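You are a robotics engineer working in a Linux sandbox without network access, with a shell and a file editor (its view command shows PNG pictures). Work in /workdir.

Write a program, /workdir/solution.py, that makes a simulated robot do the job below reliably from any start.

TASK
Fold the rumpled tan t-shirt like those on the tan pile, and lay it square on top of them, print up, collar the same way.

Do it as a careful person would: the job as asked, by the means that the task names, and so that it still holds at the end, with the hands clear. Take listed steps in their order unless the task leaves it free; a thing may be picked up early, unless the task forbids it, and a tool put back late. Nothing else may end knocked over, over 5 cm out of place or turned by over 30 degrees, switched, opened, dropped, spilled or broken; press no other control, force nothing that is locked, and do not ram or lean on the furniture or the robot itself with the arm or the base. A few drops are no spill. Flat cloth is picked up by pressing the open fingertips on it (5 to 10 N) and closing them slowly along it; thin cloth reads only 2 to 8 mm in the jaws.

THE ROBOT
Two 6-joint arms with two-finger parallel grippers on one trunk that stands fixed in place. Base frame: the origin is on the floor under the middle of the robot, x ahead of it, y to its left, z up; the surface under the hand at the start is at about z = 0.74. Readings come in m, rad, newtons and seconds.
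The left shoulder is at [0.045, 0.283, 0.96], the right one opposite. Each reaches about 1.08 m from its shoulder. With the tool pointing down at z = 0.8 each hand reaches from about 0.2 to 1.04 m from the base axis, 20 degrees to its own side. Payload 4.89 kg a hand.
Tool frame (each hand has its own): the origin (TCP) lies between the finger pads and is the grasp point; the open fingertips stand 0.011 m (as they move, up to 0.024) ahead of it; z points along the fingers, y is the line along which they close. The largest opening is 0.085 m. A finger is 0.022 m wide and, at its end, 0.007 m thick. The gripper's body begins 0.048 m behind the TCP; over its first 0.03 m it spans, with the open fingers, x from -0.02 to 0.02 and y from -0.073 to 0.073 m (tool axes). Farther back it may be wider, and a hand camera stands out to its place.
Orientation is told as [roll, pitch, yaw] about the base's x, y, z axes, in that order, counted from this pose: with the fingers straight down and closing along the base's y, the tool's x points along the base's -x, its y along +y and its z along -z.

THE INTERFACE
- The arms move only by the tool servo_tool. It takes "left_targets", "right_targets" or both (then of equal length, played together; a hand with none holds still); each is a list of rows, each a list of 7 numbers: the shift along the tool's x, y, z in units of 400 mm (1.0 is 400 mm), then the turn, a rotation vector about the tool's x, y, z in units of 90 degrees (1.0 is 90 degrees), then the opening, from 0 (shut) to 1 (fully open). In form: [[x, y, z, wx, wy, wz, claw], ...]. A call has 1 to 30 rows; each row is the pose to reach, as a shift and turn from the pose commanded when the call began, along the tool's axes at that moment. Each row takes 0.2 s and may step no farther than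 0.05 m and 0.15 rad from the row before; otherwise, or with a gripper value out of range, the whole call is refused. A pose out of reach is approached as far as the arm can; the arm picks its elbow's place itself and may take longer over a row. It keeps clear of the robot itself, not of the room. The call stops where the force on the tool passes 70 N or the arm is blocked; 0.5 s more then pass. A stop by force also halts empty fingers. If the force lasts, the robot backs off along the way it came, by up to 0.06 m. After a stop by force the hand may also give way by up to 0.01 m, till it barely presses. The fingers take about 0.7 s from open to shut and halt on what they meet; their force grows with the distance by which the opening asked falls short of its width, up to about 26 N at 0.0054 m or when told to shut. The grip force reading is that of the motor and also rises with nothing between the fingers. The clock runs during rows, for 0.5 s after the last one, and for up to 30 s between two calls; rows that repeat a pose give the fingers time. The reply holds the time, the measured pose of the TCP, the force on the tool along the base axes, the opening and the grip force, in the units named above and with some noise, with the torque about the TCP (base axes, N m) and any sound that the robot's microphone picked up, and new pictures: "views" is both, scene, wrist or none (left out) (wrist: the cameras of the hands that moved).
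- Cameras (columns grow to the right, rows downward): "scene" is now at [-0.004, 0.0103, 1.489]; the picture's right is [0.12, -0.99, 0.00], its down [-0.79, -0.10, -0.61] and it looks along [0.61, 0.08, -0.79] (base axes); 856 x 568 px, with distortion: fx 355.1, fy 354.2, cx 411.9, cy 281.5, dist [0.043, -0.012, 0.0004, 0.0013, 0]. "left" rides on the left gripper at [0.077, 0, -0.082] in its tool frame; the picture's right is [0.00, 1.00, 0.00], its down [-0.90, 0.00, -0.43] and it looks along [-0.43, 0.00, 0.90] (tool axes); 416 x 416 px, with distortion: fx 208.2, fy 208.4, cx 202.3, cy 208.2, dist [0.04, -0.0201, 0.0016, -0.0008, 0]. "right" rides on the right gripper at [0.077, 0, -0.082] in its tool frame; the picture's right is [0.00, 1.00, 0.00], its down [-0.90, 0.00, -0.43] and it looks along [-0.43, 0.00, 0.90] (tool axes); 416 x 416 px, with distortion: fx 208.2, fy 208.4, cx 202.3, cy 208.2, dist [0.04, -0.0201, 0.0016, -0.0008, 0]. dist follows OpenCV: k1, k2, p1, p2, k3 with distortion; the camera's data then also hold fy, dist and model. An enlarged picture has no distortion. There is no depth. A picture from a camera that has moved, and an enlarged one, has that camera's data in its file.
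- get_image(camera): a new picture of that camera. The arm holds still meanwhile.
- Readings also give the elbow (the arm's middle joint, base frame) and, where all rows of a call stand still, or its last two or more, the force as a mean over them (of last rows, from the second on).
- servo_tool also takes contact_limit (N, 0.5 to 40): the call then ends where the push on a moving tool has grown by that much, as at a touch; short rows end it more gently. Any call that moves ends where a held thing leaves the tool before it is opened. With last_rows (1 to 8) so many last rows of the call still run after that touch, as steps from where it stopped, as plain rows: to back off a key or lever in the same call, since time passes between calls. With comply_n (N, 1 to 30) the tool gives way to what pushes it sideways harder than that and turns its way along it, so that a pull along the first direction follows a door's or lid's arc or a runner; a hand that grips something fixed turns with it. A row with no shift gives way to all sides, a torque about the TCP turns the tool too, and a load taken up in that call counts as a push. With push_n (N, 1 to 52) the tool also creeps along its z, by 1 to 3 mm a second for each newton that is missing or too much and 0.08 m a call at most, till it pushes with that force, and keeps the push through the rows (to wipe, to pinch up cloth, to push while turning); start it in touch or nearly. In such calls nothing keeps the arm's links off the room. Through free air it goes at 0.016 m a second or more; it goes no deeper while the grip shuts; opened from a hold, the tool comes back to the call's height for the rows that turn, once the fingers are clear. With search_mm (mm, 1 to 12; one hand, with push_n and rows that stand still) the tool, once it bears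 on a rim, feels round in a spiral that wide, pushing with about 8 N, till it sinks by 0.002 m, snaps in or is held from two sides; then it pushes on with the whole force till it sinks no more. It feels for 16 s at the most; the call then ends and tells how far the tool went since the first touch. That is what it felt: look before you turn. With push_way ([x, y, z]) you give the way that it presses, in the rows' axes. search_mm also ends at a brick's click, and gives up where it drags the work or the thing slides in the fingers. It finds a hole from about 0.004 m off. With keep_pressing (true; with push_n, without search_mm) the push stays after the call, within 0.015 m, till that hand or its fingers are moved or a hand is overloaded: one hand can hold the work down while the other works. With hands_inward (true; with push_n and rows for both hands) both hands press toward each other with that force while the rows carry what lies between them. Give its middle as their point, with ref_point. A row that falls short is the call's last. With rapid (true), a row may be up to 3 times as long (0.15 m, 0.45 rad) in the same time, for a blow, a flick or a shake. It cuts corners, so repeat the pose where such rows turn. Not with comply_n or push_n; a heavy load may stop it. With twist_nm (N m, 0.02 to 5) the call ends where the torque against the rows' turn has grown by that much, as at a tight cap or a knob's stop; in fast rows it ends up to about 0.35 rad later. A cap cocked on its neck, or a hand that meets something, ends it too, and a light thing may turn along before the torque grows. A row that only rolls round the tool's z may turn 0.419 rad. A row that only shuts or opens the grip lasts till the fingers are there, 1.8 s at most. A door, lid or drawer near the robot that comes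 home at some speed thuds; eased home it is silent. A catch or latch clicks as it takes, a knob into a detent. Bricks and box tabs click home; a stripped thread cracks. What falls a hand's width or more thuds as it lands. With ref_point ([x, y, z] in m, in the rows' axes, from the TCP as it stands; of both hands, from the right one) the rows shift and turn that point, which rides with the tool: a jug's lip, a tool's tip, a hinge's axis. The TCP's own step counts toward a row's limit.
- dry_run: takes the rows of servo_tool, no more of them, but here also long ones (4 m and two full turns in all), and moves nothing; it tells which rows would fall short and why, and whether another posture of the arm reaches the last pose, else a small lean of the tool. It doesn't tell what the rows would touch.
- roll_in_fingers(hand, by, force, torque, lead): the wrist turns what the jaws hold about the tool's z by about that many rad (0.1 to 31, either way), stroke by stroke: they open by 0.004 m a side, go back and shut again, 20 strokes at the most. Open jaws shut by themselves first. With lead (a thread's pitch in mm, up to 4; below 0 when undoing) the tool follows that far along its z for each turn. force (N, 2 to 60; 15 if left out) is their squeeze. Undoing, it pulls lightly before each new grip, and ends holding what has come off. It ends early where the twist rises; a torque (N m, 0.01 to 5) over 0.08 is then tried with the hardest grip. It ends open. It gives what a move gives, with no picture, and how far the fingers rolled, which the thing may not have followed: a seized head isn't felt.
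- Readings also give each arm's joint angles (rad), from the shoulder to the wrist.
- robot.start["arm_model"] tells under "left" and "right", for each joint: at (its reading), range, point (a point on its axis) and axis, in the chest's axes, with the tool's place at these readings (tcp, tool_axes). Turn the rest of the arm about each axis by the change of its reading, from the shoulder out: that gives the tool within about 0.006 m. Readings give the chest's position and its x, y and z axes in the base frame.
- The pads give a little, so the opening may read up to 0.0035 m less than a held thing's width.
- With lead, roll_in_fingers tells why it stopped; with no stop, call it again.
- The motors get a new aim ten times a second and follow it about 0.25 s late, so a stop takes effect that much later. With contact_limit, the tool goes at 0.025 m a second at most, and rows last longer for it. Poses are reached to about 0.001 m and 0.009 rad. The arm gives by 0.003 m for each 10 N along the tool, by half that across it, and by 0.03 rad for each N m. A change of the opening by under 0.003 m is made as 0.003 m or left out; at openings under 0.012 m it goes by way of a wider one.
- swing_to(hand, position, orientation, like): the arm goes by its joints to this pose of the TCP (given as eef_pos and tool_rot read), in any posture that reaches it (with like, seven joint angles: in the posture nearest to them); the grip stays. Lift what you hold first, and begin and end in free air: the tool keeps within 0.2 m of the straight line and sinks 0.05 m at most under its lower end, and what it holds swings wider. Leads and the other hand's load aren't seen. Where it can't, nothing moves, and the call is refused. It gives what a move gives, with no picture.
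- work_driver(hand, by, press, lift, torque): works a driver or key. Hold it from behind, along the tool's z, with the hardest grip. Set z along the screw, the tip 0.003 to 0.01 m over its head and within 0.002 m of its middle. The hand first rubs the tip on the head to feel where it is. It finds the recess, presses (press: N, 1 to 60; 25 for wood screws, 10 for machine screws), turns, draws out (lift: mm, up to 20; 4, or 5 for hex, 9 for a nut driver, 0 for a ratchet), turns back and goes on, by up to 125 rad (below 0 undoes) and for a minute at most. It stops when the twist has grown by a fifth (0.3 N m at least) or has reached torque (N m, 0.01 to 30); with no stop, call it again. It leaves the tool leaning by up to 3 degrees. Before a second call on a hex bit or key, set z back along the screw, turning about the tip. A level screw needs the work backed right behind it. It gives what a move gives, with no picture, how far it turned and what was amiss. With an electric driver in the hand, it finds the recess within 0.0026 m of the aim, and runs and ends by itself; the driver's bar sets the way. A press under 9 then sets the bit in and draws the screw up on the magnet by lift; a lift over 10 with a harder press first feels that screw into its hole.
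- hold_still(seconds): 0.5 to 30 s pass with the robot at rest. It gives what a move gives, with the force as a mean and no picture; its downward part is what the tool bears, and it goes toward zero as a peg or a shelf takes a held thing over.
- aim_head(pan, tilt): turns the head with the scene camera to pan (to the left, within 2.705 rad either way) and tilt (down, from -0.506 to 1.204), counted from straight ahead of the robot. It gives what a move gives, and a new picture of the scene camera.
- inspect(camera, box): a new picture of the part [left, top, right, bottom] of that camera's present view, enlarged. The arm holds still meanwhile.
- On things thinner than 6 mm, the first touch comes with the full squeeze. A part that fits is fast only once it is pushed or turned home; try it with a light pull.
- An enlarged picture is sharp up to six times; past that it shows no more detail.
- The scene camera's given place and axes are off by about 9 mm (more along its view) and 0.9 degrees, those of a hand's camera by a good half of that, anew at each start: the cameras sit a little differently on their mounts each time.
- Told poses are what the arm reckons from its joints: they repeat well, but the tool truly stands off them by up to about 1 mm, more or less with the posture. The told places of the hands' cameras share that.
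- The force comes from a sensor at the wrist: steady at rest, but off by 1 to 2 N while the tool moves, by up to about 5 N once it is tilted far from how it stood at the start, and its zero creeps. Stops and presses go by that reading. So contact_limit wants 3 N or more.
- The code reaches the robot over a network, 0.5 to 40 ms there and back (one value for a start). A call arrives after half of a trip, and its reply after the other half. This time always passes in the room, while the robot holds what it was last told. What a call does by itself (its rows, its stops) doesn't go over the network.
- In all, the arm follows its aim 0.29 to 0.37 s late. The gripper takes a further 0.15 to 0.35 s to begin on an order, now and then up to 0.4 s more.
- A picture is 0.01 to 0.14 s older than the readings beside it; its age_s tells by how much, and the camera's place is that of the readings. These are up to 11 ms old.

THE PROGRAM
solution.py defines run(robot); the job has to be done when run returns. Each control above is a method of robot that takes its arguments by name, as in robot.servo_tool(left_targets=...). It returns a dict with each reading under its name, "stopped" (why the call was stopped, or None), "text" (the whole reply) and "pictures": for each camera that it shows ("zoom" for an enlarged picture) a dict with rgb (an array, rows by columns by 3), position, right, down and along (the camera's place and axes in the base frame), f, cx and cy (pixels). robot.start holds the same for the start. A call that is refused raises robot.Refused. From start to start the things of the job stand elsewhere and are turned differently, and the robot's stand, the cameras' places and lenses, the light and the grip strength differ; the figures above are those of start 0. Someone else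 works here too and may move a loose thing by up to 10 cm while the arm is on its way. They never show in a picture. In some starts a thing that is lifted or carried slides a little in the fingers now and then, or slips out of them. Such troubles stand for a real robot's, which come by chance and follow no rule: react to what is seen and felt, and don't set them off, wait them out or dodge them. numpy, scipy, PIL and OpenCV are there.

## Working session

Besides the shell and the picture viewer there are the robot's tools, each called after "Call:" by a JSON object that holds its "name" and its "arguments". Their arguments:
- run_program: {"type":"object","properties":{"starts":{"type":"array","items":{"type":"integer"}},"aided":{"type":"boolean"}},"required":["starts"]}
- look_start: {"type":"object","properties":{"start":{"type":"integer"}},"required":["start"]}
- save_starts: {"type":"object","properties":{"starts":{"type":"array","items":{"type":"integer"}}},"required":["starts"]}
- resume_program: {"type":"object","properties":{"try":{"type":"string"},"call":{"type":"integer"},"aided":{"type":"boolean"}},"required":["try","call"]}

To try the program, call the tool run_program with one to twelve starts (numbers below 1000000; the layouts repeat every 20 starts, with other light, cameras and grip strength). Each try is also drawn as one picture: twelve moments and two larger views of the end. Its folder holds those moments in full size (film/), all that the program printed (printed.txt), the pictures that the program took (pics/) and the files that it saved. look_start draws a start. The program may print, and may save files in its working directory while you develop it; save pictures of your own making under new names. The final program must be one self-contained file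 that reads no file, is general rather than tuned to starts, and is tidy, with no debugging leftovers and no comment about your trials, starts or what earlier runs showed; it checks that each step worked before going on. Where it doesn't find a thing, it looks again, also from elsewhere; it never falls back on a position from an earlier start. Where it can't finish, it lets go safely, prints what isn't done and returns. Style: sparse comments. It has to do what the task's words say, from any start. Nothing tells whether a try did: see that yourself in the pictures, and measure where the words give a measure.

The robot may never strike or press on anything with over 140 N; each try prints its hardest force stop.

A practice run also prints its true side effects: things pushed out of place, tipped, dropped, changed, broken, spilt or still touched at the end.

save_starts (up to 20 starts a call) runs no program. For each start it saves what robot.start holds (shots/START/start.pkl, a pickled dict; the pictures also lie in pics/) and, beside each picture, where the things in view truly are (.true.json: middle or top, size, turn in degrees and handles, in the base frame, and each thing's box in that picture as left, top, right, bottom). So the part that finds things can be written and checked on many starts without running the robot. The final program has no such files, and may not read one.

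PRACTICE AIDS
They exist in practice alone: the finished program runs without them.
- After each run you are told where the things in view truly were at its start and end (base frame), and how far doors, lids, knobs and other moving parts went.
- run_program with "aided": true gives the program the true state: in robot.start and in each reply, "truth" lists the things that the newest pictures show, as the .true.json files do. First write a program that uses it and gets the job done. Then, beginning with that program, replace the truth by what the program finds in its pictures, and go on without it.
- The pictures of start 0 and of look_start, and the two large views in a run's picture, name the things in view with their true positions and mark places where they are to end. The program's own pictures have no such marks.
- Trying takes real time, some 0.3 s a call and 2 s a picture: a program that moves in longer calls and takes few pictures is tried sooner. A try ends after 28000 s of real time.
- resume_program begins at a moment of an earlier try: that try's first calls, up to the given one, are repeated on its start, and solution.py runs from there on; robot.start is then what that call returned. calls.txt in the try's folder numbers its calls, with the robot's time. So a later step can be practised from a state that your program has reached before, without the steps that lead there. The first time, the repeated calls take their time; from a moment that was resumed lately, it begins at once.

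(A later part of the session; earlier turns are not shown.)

```bash
cd /workdir; ls; ls dev; wc -l dev/*.py; cat dev/build.sh
```

```text
dev
pics
runs
shots
solution.py
start0
build.sh
cal.py
e1.py
e2.py
e3.py
e4.py
fake.py
fake2.py
h_dev.py
kin.py
lib.py
old_job6.py
p_base.py
p_job.py
p_move.py
p_pile.py
p_see.py
r6.py
r7.py
sh.py
sheet.py
t_see.py
viz.py
   129 dev/cal.py
    24 dev/e1.py
    39 dev/e2.py
    79 dev/e3.py
   103 dev/e4.py
    45 dev/fake.py
    64 dev/fake2.py
    63 dev/h_dev.py
    26 dev/kin.py
   261 dev/lib.py
   254 dev/old_job6.py
    55 dev/p_base.py
   275 dev/p_job.py
   205 dev/p_move.py
    26 dev/p_pile.py
   239 dev/p_see.py
    30 dev/r6.py
    30 dev/r7.py
    28 dev/sh.py
    16 dev/sheet.py
    34 dev/t_see.py
    25 dev/viz.py
  2050 total
#!/bin/sh
cd /workdir/dev; cat p_base.py p_see.py p_pile.py p_move.py p_job.py h_dev.py $1.py > ../solution.py
```

```bash
cd /workdir; cat dev/p_base.py dev/p_see.py
```

```text
"""Fold the rumpled t-shirt and lay it square on the pile of folded ones."""
import cv2
import numpy as np
from scipy import ndimage
from scipy.spatial.transform import Rotation

HANDS = ("left", "right")
SIDE = {"left": 1.0, "right": -1.0}
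TABLE = 0.74
UP = np.array([0.0, 0.0, 1.0])
QUARTER = np.pi / 2


class Trouble(Exception):
    pass


def vec(*values):
    return np.array(values, float)


def unit(angle):
    return vec(np.cos(angle), np.sin(angle))


def angle_of(d):
    return np.arctan2(d[1], d[0])


def wrap(angle):
    return (angle + np.pi) % (2 * np.pi) - np.pi


def length(d):
    return np.linalg.norm(d, axis=-1)


def at(xy, height):
    return vec(xy[0], xy[1], TABLE + height)


class Frame:
    """Garment coordinates: u to the left of the heading, v back from the origin."""

    def __init__(self, origin, heading):
        self.origin, self.heading = np.asarray(origin, float), heading
        self.ahead, self.left = unit(heading), unit(heading + QUARTER)

    def xy(self, u, v):
        return self.origin + np.multiply.outer(u, self.left) - np.multiply.outer(v, self.ahead)

    def uv(self, xy):
        d = xy - self.origin
        return d @ self.left, -d @ self.ahead


# Seeing: every picture is redrawn as a plan of the table.

CELL = 0.0015
PLAN_CORNER = vec(1.2, 0.66)
PLAN_ROWS, PLAN_COLS = 700, 1060
CAMERAS = ("scene",) + HANDS
MOUNT_SPREAD = np.array([[6, 6, 12, 10, 10, 10], [3.5, 3.5, 7, 6, 6, 6], [3.5, 3.5, 7, 6, 6, 6]]) / 1000


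def to_xy(px):
    return PLAN_CORNER - np.asarray(px, float)[..., ::-1] * CELL


def to_px(xy):
    return ((PLAN_CORNER - xy) / CELL)[..., ::-1]


PLAN = to_xy(np.dstack(np.meshgrid(np.arange(PLAN_COLS), np.arange(PLAN_ROWS)))).astype("f4")


def blur(image, sigma):
    return cv2.GaussianBlur(image.astype("f4"), (0, 0), sigma)


def grown(mask, by):
    if by < 0:
        return cv2.distanceTransform(mask.astype("u1"), cv2.DIST_L2, 5) > -by / CELL
    return cv2.distanceTransform((~mask).astype("u1"), cv2.DIST_L2, 5) <= by / CELL


def patches(mask, least_area=0.004):
    _, labels, stats, _ = cv2.connectedComponentsWithStats(mask.astype("u1"), connectivity=4)
    order = 1 + np.argsort(-stats[1:, cv2.CC_STAT_AREA])
    return [labels == i for i in order if stats[i, cv2.CC_STAT_AREA] * CELL**2 > least_area]


def polygon(points):
    return cv2.fillPoly(np.zeros(PLAN.shape[:2], "u1"), [to_px(points).round().astype("i4")], 1) > 0


def tint(rgb, sigma=1.2):
    """Excess of green: low on the brown table, high on the tan cloth, in warm or cold light."""
    return np.log(blur(rgb, sigma) + 4) @ np.float32([-1, 2, -1])


def two_levels(values):
    cut = np.percentile(values, [5, 95]).mean()
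    for _ in range(5):
        low, high = np.median(values[values < cut]), np.median(values[values >= cut])
        cut = (low + high) / 2
    return low, high


def detail(rgb):
    grey = np.log(blur(rgb[..., 1], 1) + 12)
    return grey - blur(grey, 6)


class View:
    def __init__(self, camera, picture, mount):
        self.camera, self.picture = camera, picture
        self.remount(mount)

    def remount(self, mount):
        told = np.stack([self.picture[k] for k in ("right", "down", "along")], 1)
        self.axes = told @ Rotation.from_rotvec(mount[3:]).as_matrix()
        self.origin = self.picture["position"] + told @ mount[:3]

    def pixels(self, xy, height):
        p = self.picture
        d = xy @ self.axes[:2].astype("f4") + ((at((0, 0), height) - self.origin) @ self.axes).astype("f4")
        x, y = (d[..., i] / np.maximum(d[..., 2], 1e-3) for i in (0, 1))
        k1, k2, p1, p2, k3 = np.float32(p.get("dist", [0] * 5))
        r2 = np.minimum(x * x + y * y, 3)
        radial = 1 + r2 * (k1 + r2 * (k2 + r2 * k3))
        col = p["cx"] + p["f"] * (x * radial + 2 * p1 * x * y + p2 * (r2 + 2 * x * x))
        row = p["cy"] + p.get("fy", p["f"]) * (y * radial + 2 * p2 * x * y + p1 * (r2 + 2 * y * y))
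        return np.where(r2 < 3, col, -9).astype("f4"), row.astype("f4")

    def plan(self, height, cells=PLAN):
        """The picture as if all lay at this height, and where it shows anything."""
        col, row = self.pixels(cells, height)
        rgb = np.ascontiguousarray(self.picture["rgb"])
        above_fingers = self.picture["cy"] + 0.11 * self.picture["f"]
        last_row = rgb.shape[0] - 3 if self.camera == "scene" else above_fingers
        seen = (col > 2) & (col < rgb.shape[1] - 3) & (row > 2) & (row < last_row)
        return cv2.remap(rgb, col, row, cv2.INTER_LINEAR), seen


def shared_rays(views, reach, half=11, height=0.01):
    """Rays (camera axes) from each view to small marks that at least three of them show."""
    plans = [view.plan(height) for view in views]
    images = [detail(rgb) for rgb, _ in plans]
    span = half + reach
    inner = np.pad(np.ones((PLAN_ROWS - 2 * span, PLAN_COLS - 2 * span), bool), span)
    usable = [grown(seen, -1.5 * half * CELL) & inner for _, seen in plans]
    shared = (usable[0] & (sum(usable) > 2)).astype("u1")
    rays = []
    for c, r in cv2.goodFeaturesToTrack(images[0], 400, 0.003, 10, mask=shared, blockSize=9)[:, 0].astype(int):
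        mark = images[0][r - half:r + half + 1, c - half:c + half + 1]
        found = np.zeros((len(views), 3))
        for i, view in enumerate(views):
            if not usable[i][r, c]:
                continue
            around = images[i][r - span:r + span + 1, c - span:c + span + 1]
            fit = cv2.matchTemplate(around, mark, cv2.TM_CCOEFF_NORMED)
            _, best, _, (a, b) = cv2.minMaxLoc(fit)
            rival = cv2.circle(fit.copy(), (a, b), 4, -1, -1).max()
            if best < max(0.75, rival + 0.06) or max(abs(a - reach), abs(b - reach)) == reach:
                continue
            before, after = vec(fit[b, a - 1], fit[b - 1, a]), vec(fit[b, a + 1], fit[b + 1, a])
            px = vec(c + a, r + b) - reach + 0.5 * (before - after) / (before + after - 2 * best - 1e-6)
            ray = (at(to_xy(px), height) - view.origin) @ view.axes
            found[i] = ray / length(ray)
        if found.any(1).sum() > 2:
            rays.append(found)
    return np.array(rays)


def fit_mounts(views):
    """Offsets of the cameras on their mounts that make their rays meet, the lowest on the table."""
    def meet(x, rays, weight):
        mounts = dict(zip(CAMERAS, x.reshape(3, 6) * MOUNT_SPREAD))
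        for view in views:
            view.remount(mounts[view.camera])
        d = np.einsum("vij,kvj->kvi", np.array([view.axes for view in views]), rays)
        origins = np.array([view.origin for view in views])
        across = (np.eye(3) - d[..., :, None] * d[..., None, :]) * weight[..., None, None]
        points = np.linalg.solve(across.sum(1), np.einsum("kvij,vj->ki", across, origins)[..., None])[..., 0]
        gaps = points[:, None] - origins
        return points[:, 2], (gaps - d * (gaps * d).sum(-1, keepdims=True)) * (weight > 0)[..., None]

    def errors(x):
        heights, gaps = meet(x, rays, weight)
        sag = heights[flat].mean() - TABLE - 0.003
        return np.r_[(gaps * np.sqrt(weight)[..., None]).ravel() / 0.002, x, sag / 0.0007]

    x = np.zeros(18)
    for reach in (24, 16):
        rays = shared_rays(views, reach)
        if len(rays) < 20:
            break
        weight = rays.any(-1) * 1.0
        for scale in (0.008, 0.004, 0.002, 0.001, 0.001):
            heights, gaps = meet(x, rays, weight)
            sure = length(gaps).max(1) <= max(2 * scale, np.median(length(gaps).max(1)))
            flat = sure & (abs(heights - np.percentile(heights[sure], 25, method="nearest")) < 0.003)
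            weight = rays.any(-1) / (1 + (length(gaps) / scale) ** 2) ** 2
            now = errors(x)
            slopes = np.stack([(errors(x + 0.01 * e) - now) / 0.01 for e in np.eye(18)], 1)
            x = x - np.linalg.lstsq(slopes, now, rcond=None)[0]
        meet(x, rays, weight)
    return dict(zip(CAMERAS, x.reshape(3, 6) * MOUNT_SPREAD))


class Shape:
    """The outline of a piece of cloth on the table."""

    COLLAR = np.array([[0.079, 0.002], [0.06, 0.009], [0.04, 0.014], [0.02, 0.017], [0.0, 0.018],
                       [0.088, 0.01], [0.098, 0.019], [0.11, 0.025], [0.125, 0.032]])

    def __init__(self, mask):
        self.mask = mask
        self.area = mask.sum() * CELL**2
        inside, outside = (cv2.distanceTransform(m.astype("u1"), cv2.DIST_L2, 5) for m in (mask, ~mask))
        self.depths = (inside - outside - np.where(mask, 0.5, -0.5)) * CELL
        outline = max(cv2.findContours(mask.astype("u1"), cv2.RETR_EXTERNAL, cv2.CHAIN_APPROX_NONE)[0], key=len)
        self.outline = to_xy(outline[:, 0])
        self.middle = PLAN[mask].mean(0, dtype=float)

    def depth(self, xy):
        px = to_px(np.asarray(xy))
        return ndimage.map_coordinates(self.depths, [px[..., 1], px[..., 0]], order=1, mode="nearest")

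    def edge(self, start, direction):
        """The last point of cloth on a line."""
        line = start + np.outer(np.arange(-0.3, 0.8, 0.001), direction)
        inside = np.flatnonzero(self.depth(line) > 0)
        if not len(inside):
            raise Trouble("the shirt does not lie as expected")
        return line[inside[-1]]

    def corner(self, direction):
        reach = self.outline @ direction
        return self.outline[reach > reach.max() - 0.003].mean(0)

    def collar(self, near=None):
        """The frame between the two tips of the collar, found on the outline, or None."""
        ring = ndimage.gaussian_filter1d(self.outline, 1.5, axis=0, mode="wrap")
        bulge = length(ring - (np.roll(ring, 7, 0) + np.roll(ring, -7, 0)) / 2)
        bulge *= self.depth((np.roll(ring, 7, 0) + np.roll(ring, -7, 0)) / 2) > 0
        tips = ring[(bulge == ndimage.maximum_filter1d(bulge, 9, mode="wrap")) & (bulge > 0.0012)]
        u, v = np.vstack([self.COLLAR, self.COLLAR * [-1, 1]]).T
        best, least = None, 0.007 if near else 0.005
        for a in tips:
            for b in tips[abs(length(tips - a) - 0.152) < 0.03]:
                frame = Frame((a + b) / 2, angle_of(a - b) - QUARTER)
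                frame.origin += 0.002 * frame.ahead
                if near and (length(frame.origin - near.origin) > 0.16 or frame.ahead @ near.ahead < 0.8):
                    continue
                misfit = np.abs(self.depth(frame.xy(u * length(a - b) / 0.155, v))).mean()
                if misfit < least and self.depth(frame.xy(vec(-0.07, 0, 0.07), vec(0.05, 0.06, 0.05))).min() > 0.01:
                    best, least = frame, misfit
        return best


class Table:
    def __init__(self, view):
        rgb, seen = view.plan(0)
        values = tint(rgb, 2.5)
        before_robot = seen & (abs(PLAN - vec(0.65, -0.1)) < (0.25, 0.45)).all(-1)
        low, high = two_levels(values[before_robot])
        bare = patches(grown(seen & (values < low + 0.35 * (high - low)), -0.006), 0.1)
        if not bare:
            raise Trouble("the table is not in sight")
        (self.near, self.right), (self.far, self.left) = np.percentile(PLAN[grown(bare[0], 0.006)], [0.1, 99.9], axis=0)
        self.corners = np.array([[self.near, self.right], [self.near, self.left], [self.far, self.left], [self.far, self.right]])
        self.mask = grown(polygon(self.corners), -0.004)
        self.levels = {}

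    def tone(self, view, height):
        """0 on the bare table and 1 on cloth, and where that is known."""
        rgb, seen = view.plan(height)
        seen &= self.mask
        values = tint(rgb)
        if view.camera not in self.levels:
            self.levels[view.camera] = two_levels(values[seen])
        low, high = self.levels[view.camera]
        return np.where(rgb.min(-1) > 215, 1, (values - low) / (high - low)), seen

    def cloth(self, views, height=0.003):
        """Cells that no view shows bare."""
        covered, known = self.mask.copy(), np.zeros_like(self.mask)
        for view in views:
            tone, seen = self.tone(view, height)
            covered &= ~seen | ((tone > 0.65) & (blur(tone, 3) > 0.45))
            known |= seen
        return grown(grown(ndimage.binary_fill_holes(covered & known), -0.0015), 0.0015)
```

```bash
cd /workdir; cat dev/p_move.py dev/p_pile.py
```

```text
# Moving: paths are laid out for the fingertips, and the tool leans where the reach asks for it.

ARM_BASE = {hand: vec(0.06, 0.42 * SIDE[hand], 0.96) for hand in HANDS}
FINGERTIP = 0.023
FULL_OPENING = 0.085
LONGEST_STRETCH = 0.785


class Interrupted(Trouble):
    pass


def flat(xy):
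    return vec(xy[0], xy[1], 0)


def turned(axes, about, angle):
    return Rotation.from_rotvec(about / length(about) * angle).as_matrix() @ axes


def down(yaw):
    """Fingers down, closing across the direction yaw."""
    return turned(np.diag([-1.0, 1.0, -1.0]), UP, yaw)


def closing_along(direction, usual_yaw):
    return down(usual_yaw + wrap(2 * (angle_of(direction) - QUARTER - usual_yaw)) / 2)


def turn_between(a, b):
    return Rotation.from_matrix(a.T @ b).as_rotvec()


def blend(a, b, t):
    return a[0] + t * (b[0] - a[0]), a[1] @ Rotation.from_rotvec(t * turn_between(a[1], b[1])).as_matrix()


def wrist_of(hand, tip, axes):
    """The arm's two wrist points, from its base, and the normal of the plane that the arm moves in."""
    outer = tip - (0.242 + FINGERTIP) * axes[:, 2] - ARM_BASE[hand]
    normal = flat(unit(angle_of(outer) + QUARTER + SIDE[hand] * np.arcsin(0.134 / max(length(outer[:2]), 0.14))))
    offset = np.cross(axes[:, 2], normal)
    return outer - 0.1 * offset / length(offset), outer, normal


def stretch(hand, tip, axes):
    """The distance that upper arm and forearm have to span."""
    inner, _, normal = wrist_of(hand, tip, axes)
    return length(inner - (inner @ normal) * normal)


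def last_joint(hand, tip, axes):
    inner, outer, _ = wrist_of(hand, tip, axes)
    return np.arctan2(-axes[:, 0] @ np.cross(outer - inner, axes[:, 2]), -axes[:, 0] @ (outer - inner))


def spheres(hand, tip, axes):
    """The arm as rows of centre and radius."""
    inner, outer, normal = wrist_of(hand, tip, axes)
    out, inward, span = np.cross(normal, UP), -SIDE[hand] * normal, min(stretch(hand, tip, axes), 0.8169)
    rise = np.arctan2(inner[2], inner @ out) + np.arccos((0.425**2 + span**2 - 0.392**2) / (2 * 0.425 * span))
    elbow = 0.425 * (np.cos(rise) * out + np.sin(rise) * UP)
    palm = tip - ARM_BASE[hand] - 0.095 * axes[:, 2]
    links = [(0.137 * inward, elbow + 0.137 * inward, 0.06), (elbow + 0.17 * inward, elbow - 0.03 * inward, 0.062),
             (elbow, inner - 0.127 * inward, 0.045), (inner - 0.17 * inward, inner, 0.045),
             (1.5 * inner - 0.5 * outer, outer, 0.045), (outer - 0.05 * axes[:, 2], palm, 0.045),
             (palm - 0.05 * axes[:, 1], palm + 0.05 * axes[:, 1], 0.025), (palm, palm + 0.077 * axes[:, 0], 0.022)]
    return np.vstack([np.linspace(np.r_[a + ARM_BASE[hand], r], np.r_[b + ARM_BASE[hand], r], 10) for a, b, r in links])


def clearance(poses):
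    left, right = (spheres(hand, *poses[hand]) for hand in HANDS)
    return (length(left[:, None, :3] - right[:, :3]) - left[:, 3:] - right[:, 3]).min()


def within_reach(hand, tip, axes, about=None, limit=LONGEST_STRETCH):
    if about is None:
        about, angles = np.cross(tip - ARM_BASE[hand], UP), np.arange(0, 1.9, 0.02)
    else:
        angles = sorted(np.arange(-0.8, 0.81, 0.02), key=abs)
    tried = []
    for angle in angles:
        leaning = turned(axes, about, angle)
        tried.append((stretch(hand, tip, leaning), leaning))
        if tried[-1][0] <= limit:
            break
    return min(tried, key=lambda pair: pair[0])[1]


class Arms:
    def __init__(self, robot):
        self.robot, self.now = robot, robot.start
        self.opening = {hand: FULL_OPENING for hand in HANDS}

    def pose(self, hand):
        axes = Rotation.from_euler("xyz", self.now[hand + "_tool_rot"]).as_matrix() @ down(0)
        return self.now[hand + "_eef_pos"] + FINGERTIP * axes[:, 2], axes

    def tip(self, hand):
        return self.pose(hand)[0]

    def gap(self, hand):
        return self.now[hand + "_opening"]

    def force(self, hand):
        return np.array(self.now[hand + "_ft_force"])

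    def play(self, rows, openings=None, **options):
        """rows: for each step of time, the poses (fingertip, axes) of the hands that move."""
        for first in range(0, len(rows), 30):
            targets = {}
            for hand in rows[0]:
                tip, axes = self.pose(hand)
                claws = openings or [self.opening[hand]] * 30
                targets[hand + "_targets"] = [
                    np.r_[(p - tip - FINGERTIP * (a - axes)[:, 2]) @ axes / 0.4, turn_between(axes, a) / QUARTER, claw / FULL_OPENING].tolist()
                    for (p, a), claw in zip((row[hand] for row in rows[first:first + 30]), claws)]
            self.now = self.robot.servo_tool(**targets, **options)
            if self.now["stopped"]:
                raise Interrupted(self.now["stopped"])

    def plan(self, keys, step=0.043, limit=LONGEST_STRETCH):
        """Rows that lead through the keys; each key gives a hand a pose, or a fingertip place alone."""
        aim = {hand: self.pose(hand) for hand in HANDS if any(hand in key for key in keys)}
        path, steps = [aim], [0.0]
        for key in keys:
            begin, aim = aim, dict(aim)
            for hand, goal in key.items():
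                aim[hand] = goal if isinstance(goal, tuple) else (goal, aim[hand][1])
            parts = 2 + int(max(length(aim[h][0] - begin[h][0]) for h in aim) / 0.03)
            for t in np.arange(1, parts + 1) / parts:
                poses = {hand: blend(begin[hand], aim[hand], t) for hand in aim}
                poses = {hand: (tip, within_reach(hand, tip, axes, limit=limit)) for hand, (tip, axes) in poses.items()}
                shift = max(length(poses[h][0] - path[-1][h][0]) for h in aim)
                turn = max(length(turn_between(poses[h][1], path[-1][h][1])) for h in aim)
                steps.append(steps[-1] + max(shift / step, turn / 0.13, 1e-6))
                path.append(poses)
        rows = []
        for x in np.interp(np.linspace(0, steps[-1], 2 + int(steps[-1]))[1:], steps, range(len(steps))):
            i = min(int(x), len(path) - 2)
            rows.append({hand: blend(path[i][hand], path[i + 1][hand], x - i) for hand in aim})
        return rows

    def move(self, *keys, step=0.043, limit=LONGEST_STRETCH, rest=0, **options):
        rows = self.plan(keys, step, limit)
        self.play(rows + rows[-1:] * rest, **options)

    def travel(self, goal, **options):
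        """Takes empty hands to their poses by a way on which the arms stay apart and no wrist winds up."""
        now = {hand: self.pose(hand) for hand in HANDS}

        def merit(rows):
            rolls = np.array([[last_joint(hand, *row[hand]) for hand in row] for row in rows])
            return min(clearance({**now, **row}) for row in rows) - (abs(rolls).max() > 2.95)

        ways = [[goal]] + [[{hand: goal[hand]}, goal] for hand in goal]
        for yaw in (0, -1.2, 1.2):
            home = {hand: (vec(0.52, 0.3 * SIDE[hand], 1.0), down(yaw)) for hand in HANDS}
            ways += [[home] + way for way in ways[:1 + len(goal)]]
        tried = []
        for keys in ways:
            rows = self.plan(keys)
            tried.append((merit(rows), rows))
            if tried[-1][0] > min(0.04, clearance(now) - 0.005, clearance({**now, **rows[-1]}) - 0.005):
                break
        self.play(max(tried, key=lambda pair: pair[0])[1], **options)

    def stay(self, hands, rows=1, **options):
        self.play([{hand: self.pose(hand) for hand in hands}] * rows, **options)

    def grip(self, hands, opening, **options):
        self.opening.update({hand: opening for hand in hands})
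        self.stay(hands, **options)

    def hover(self, spots, opening, height=0.07):
        self.opening.update({hand: opening for hand in spots})
        self.travel({hand: (at(xy, height), within_reach(hand, at(xy, 0), axes, axes[:, 1], LONGEST_STRETCH - 0.002))
                     for hand, (xy, axes) in spots.items()})

    def press(self, hands, force, free):
        for _ in range(4):
            self.stay(hands, 3, push_n=force)
            if all(self.force(hand)[2] - free[hand] > 0.68 * force for hand in hands):
                break

    def pinch(self, hands, force=8, thickness=0.004, towards=None):
        """From a hover: presses the open fingertips on the cloth and shuts them along it.

        The finger on the side that towards gives stays in its place."""
        free = {hand: self.force(hand)[2] for hand in hands}
        self.move({hand: at(self.tip(hand), thickness + 0.011 * abs(self.pose(hand)[1][2, 0])) for hand in hands}, step=0.014)
        self.press(hands, force, free)
        if towards:
            wide = self.opening[hands[0]]
            gaps = np.linspace(wide, 0.014, 5)[1:].tolist()
            self.play([{hand: (self.tip(hand) + flat(towards[hand]) * (wide - gap) / 2, self.pose(hand)[1]) for hand in hands}
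                       for gap in gaps], gaps, push_n=force)
        self.grip(hands, 0, push_n=force)

    def let_go(self, hands=HANDS, opening=0.025, sweep=None):
        self.grip(hands, opening)
        clear = {hand: self.tip(hand) + (sweep[hand] if sweep else 0) for hand in hands}
        self.move(clear, {hand: clear[hand] - 0.03 * self.pose(hand)[1][:, 2] + 0.06 * UP for hand in hands}, step=0.016 if sweep else 0.025)


class Pile:
    """The pile as seen from above: its height, its outline, and the frame at the collar of a shirt laid on it."""

    def __init__(self, table, above, others, middle):
        row, col = to_px(middle).round().astype(int)[::-1]
        cells = PLAN[row - 70:row + 70, col - 60:col + 60]

        def likeness(height):
            model = detail(above.plan(height, cells)[0])
            plans = [view.plan(height, cells) for view in others]
            return sum(np.corrcoef(model.ravel(), detail(rgb).ravel())[0, 1] for rgb, seen in plans if seen.all())

        self.height = max(np.arange(0.01, 0.1, 0.002), key=likeness)
        core = grown(table.cloth([above], self.height - 0.01), -0.04)
        self.mask = grown(min(patches(core), key=lambda p: length(PLAN[p].mean(0) - middle)), 0.04)
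        centre, size, angle = cv2.minAreaRect(PLAN[self.mask])
        heading = np.radians(angle) + QUARTER * (size[1] > size[0])
        top = grown(self.mask, -0.04)
        ink = np.average(PLAN[top], 0, detail(above.plan(self.height)[0])[top] ** 2)
        if (ink - centre) @ unit(heading) > 0:
            heading += np.pi
        self.size, self.ink = sorted(size), ink - centre
        self.frame = Frame(centre + LENGTH / 2 * unit(heading), wrap(heading))
        self.mask = polygon(cv2.boxPoints((centre, size, angle)))
```

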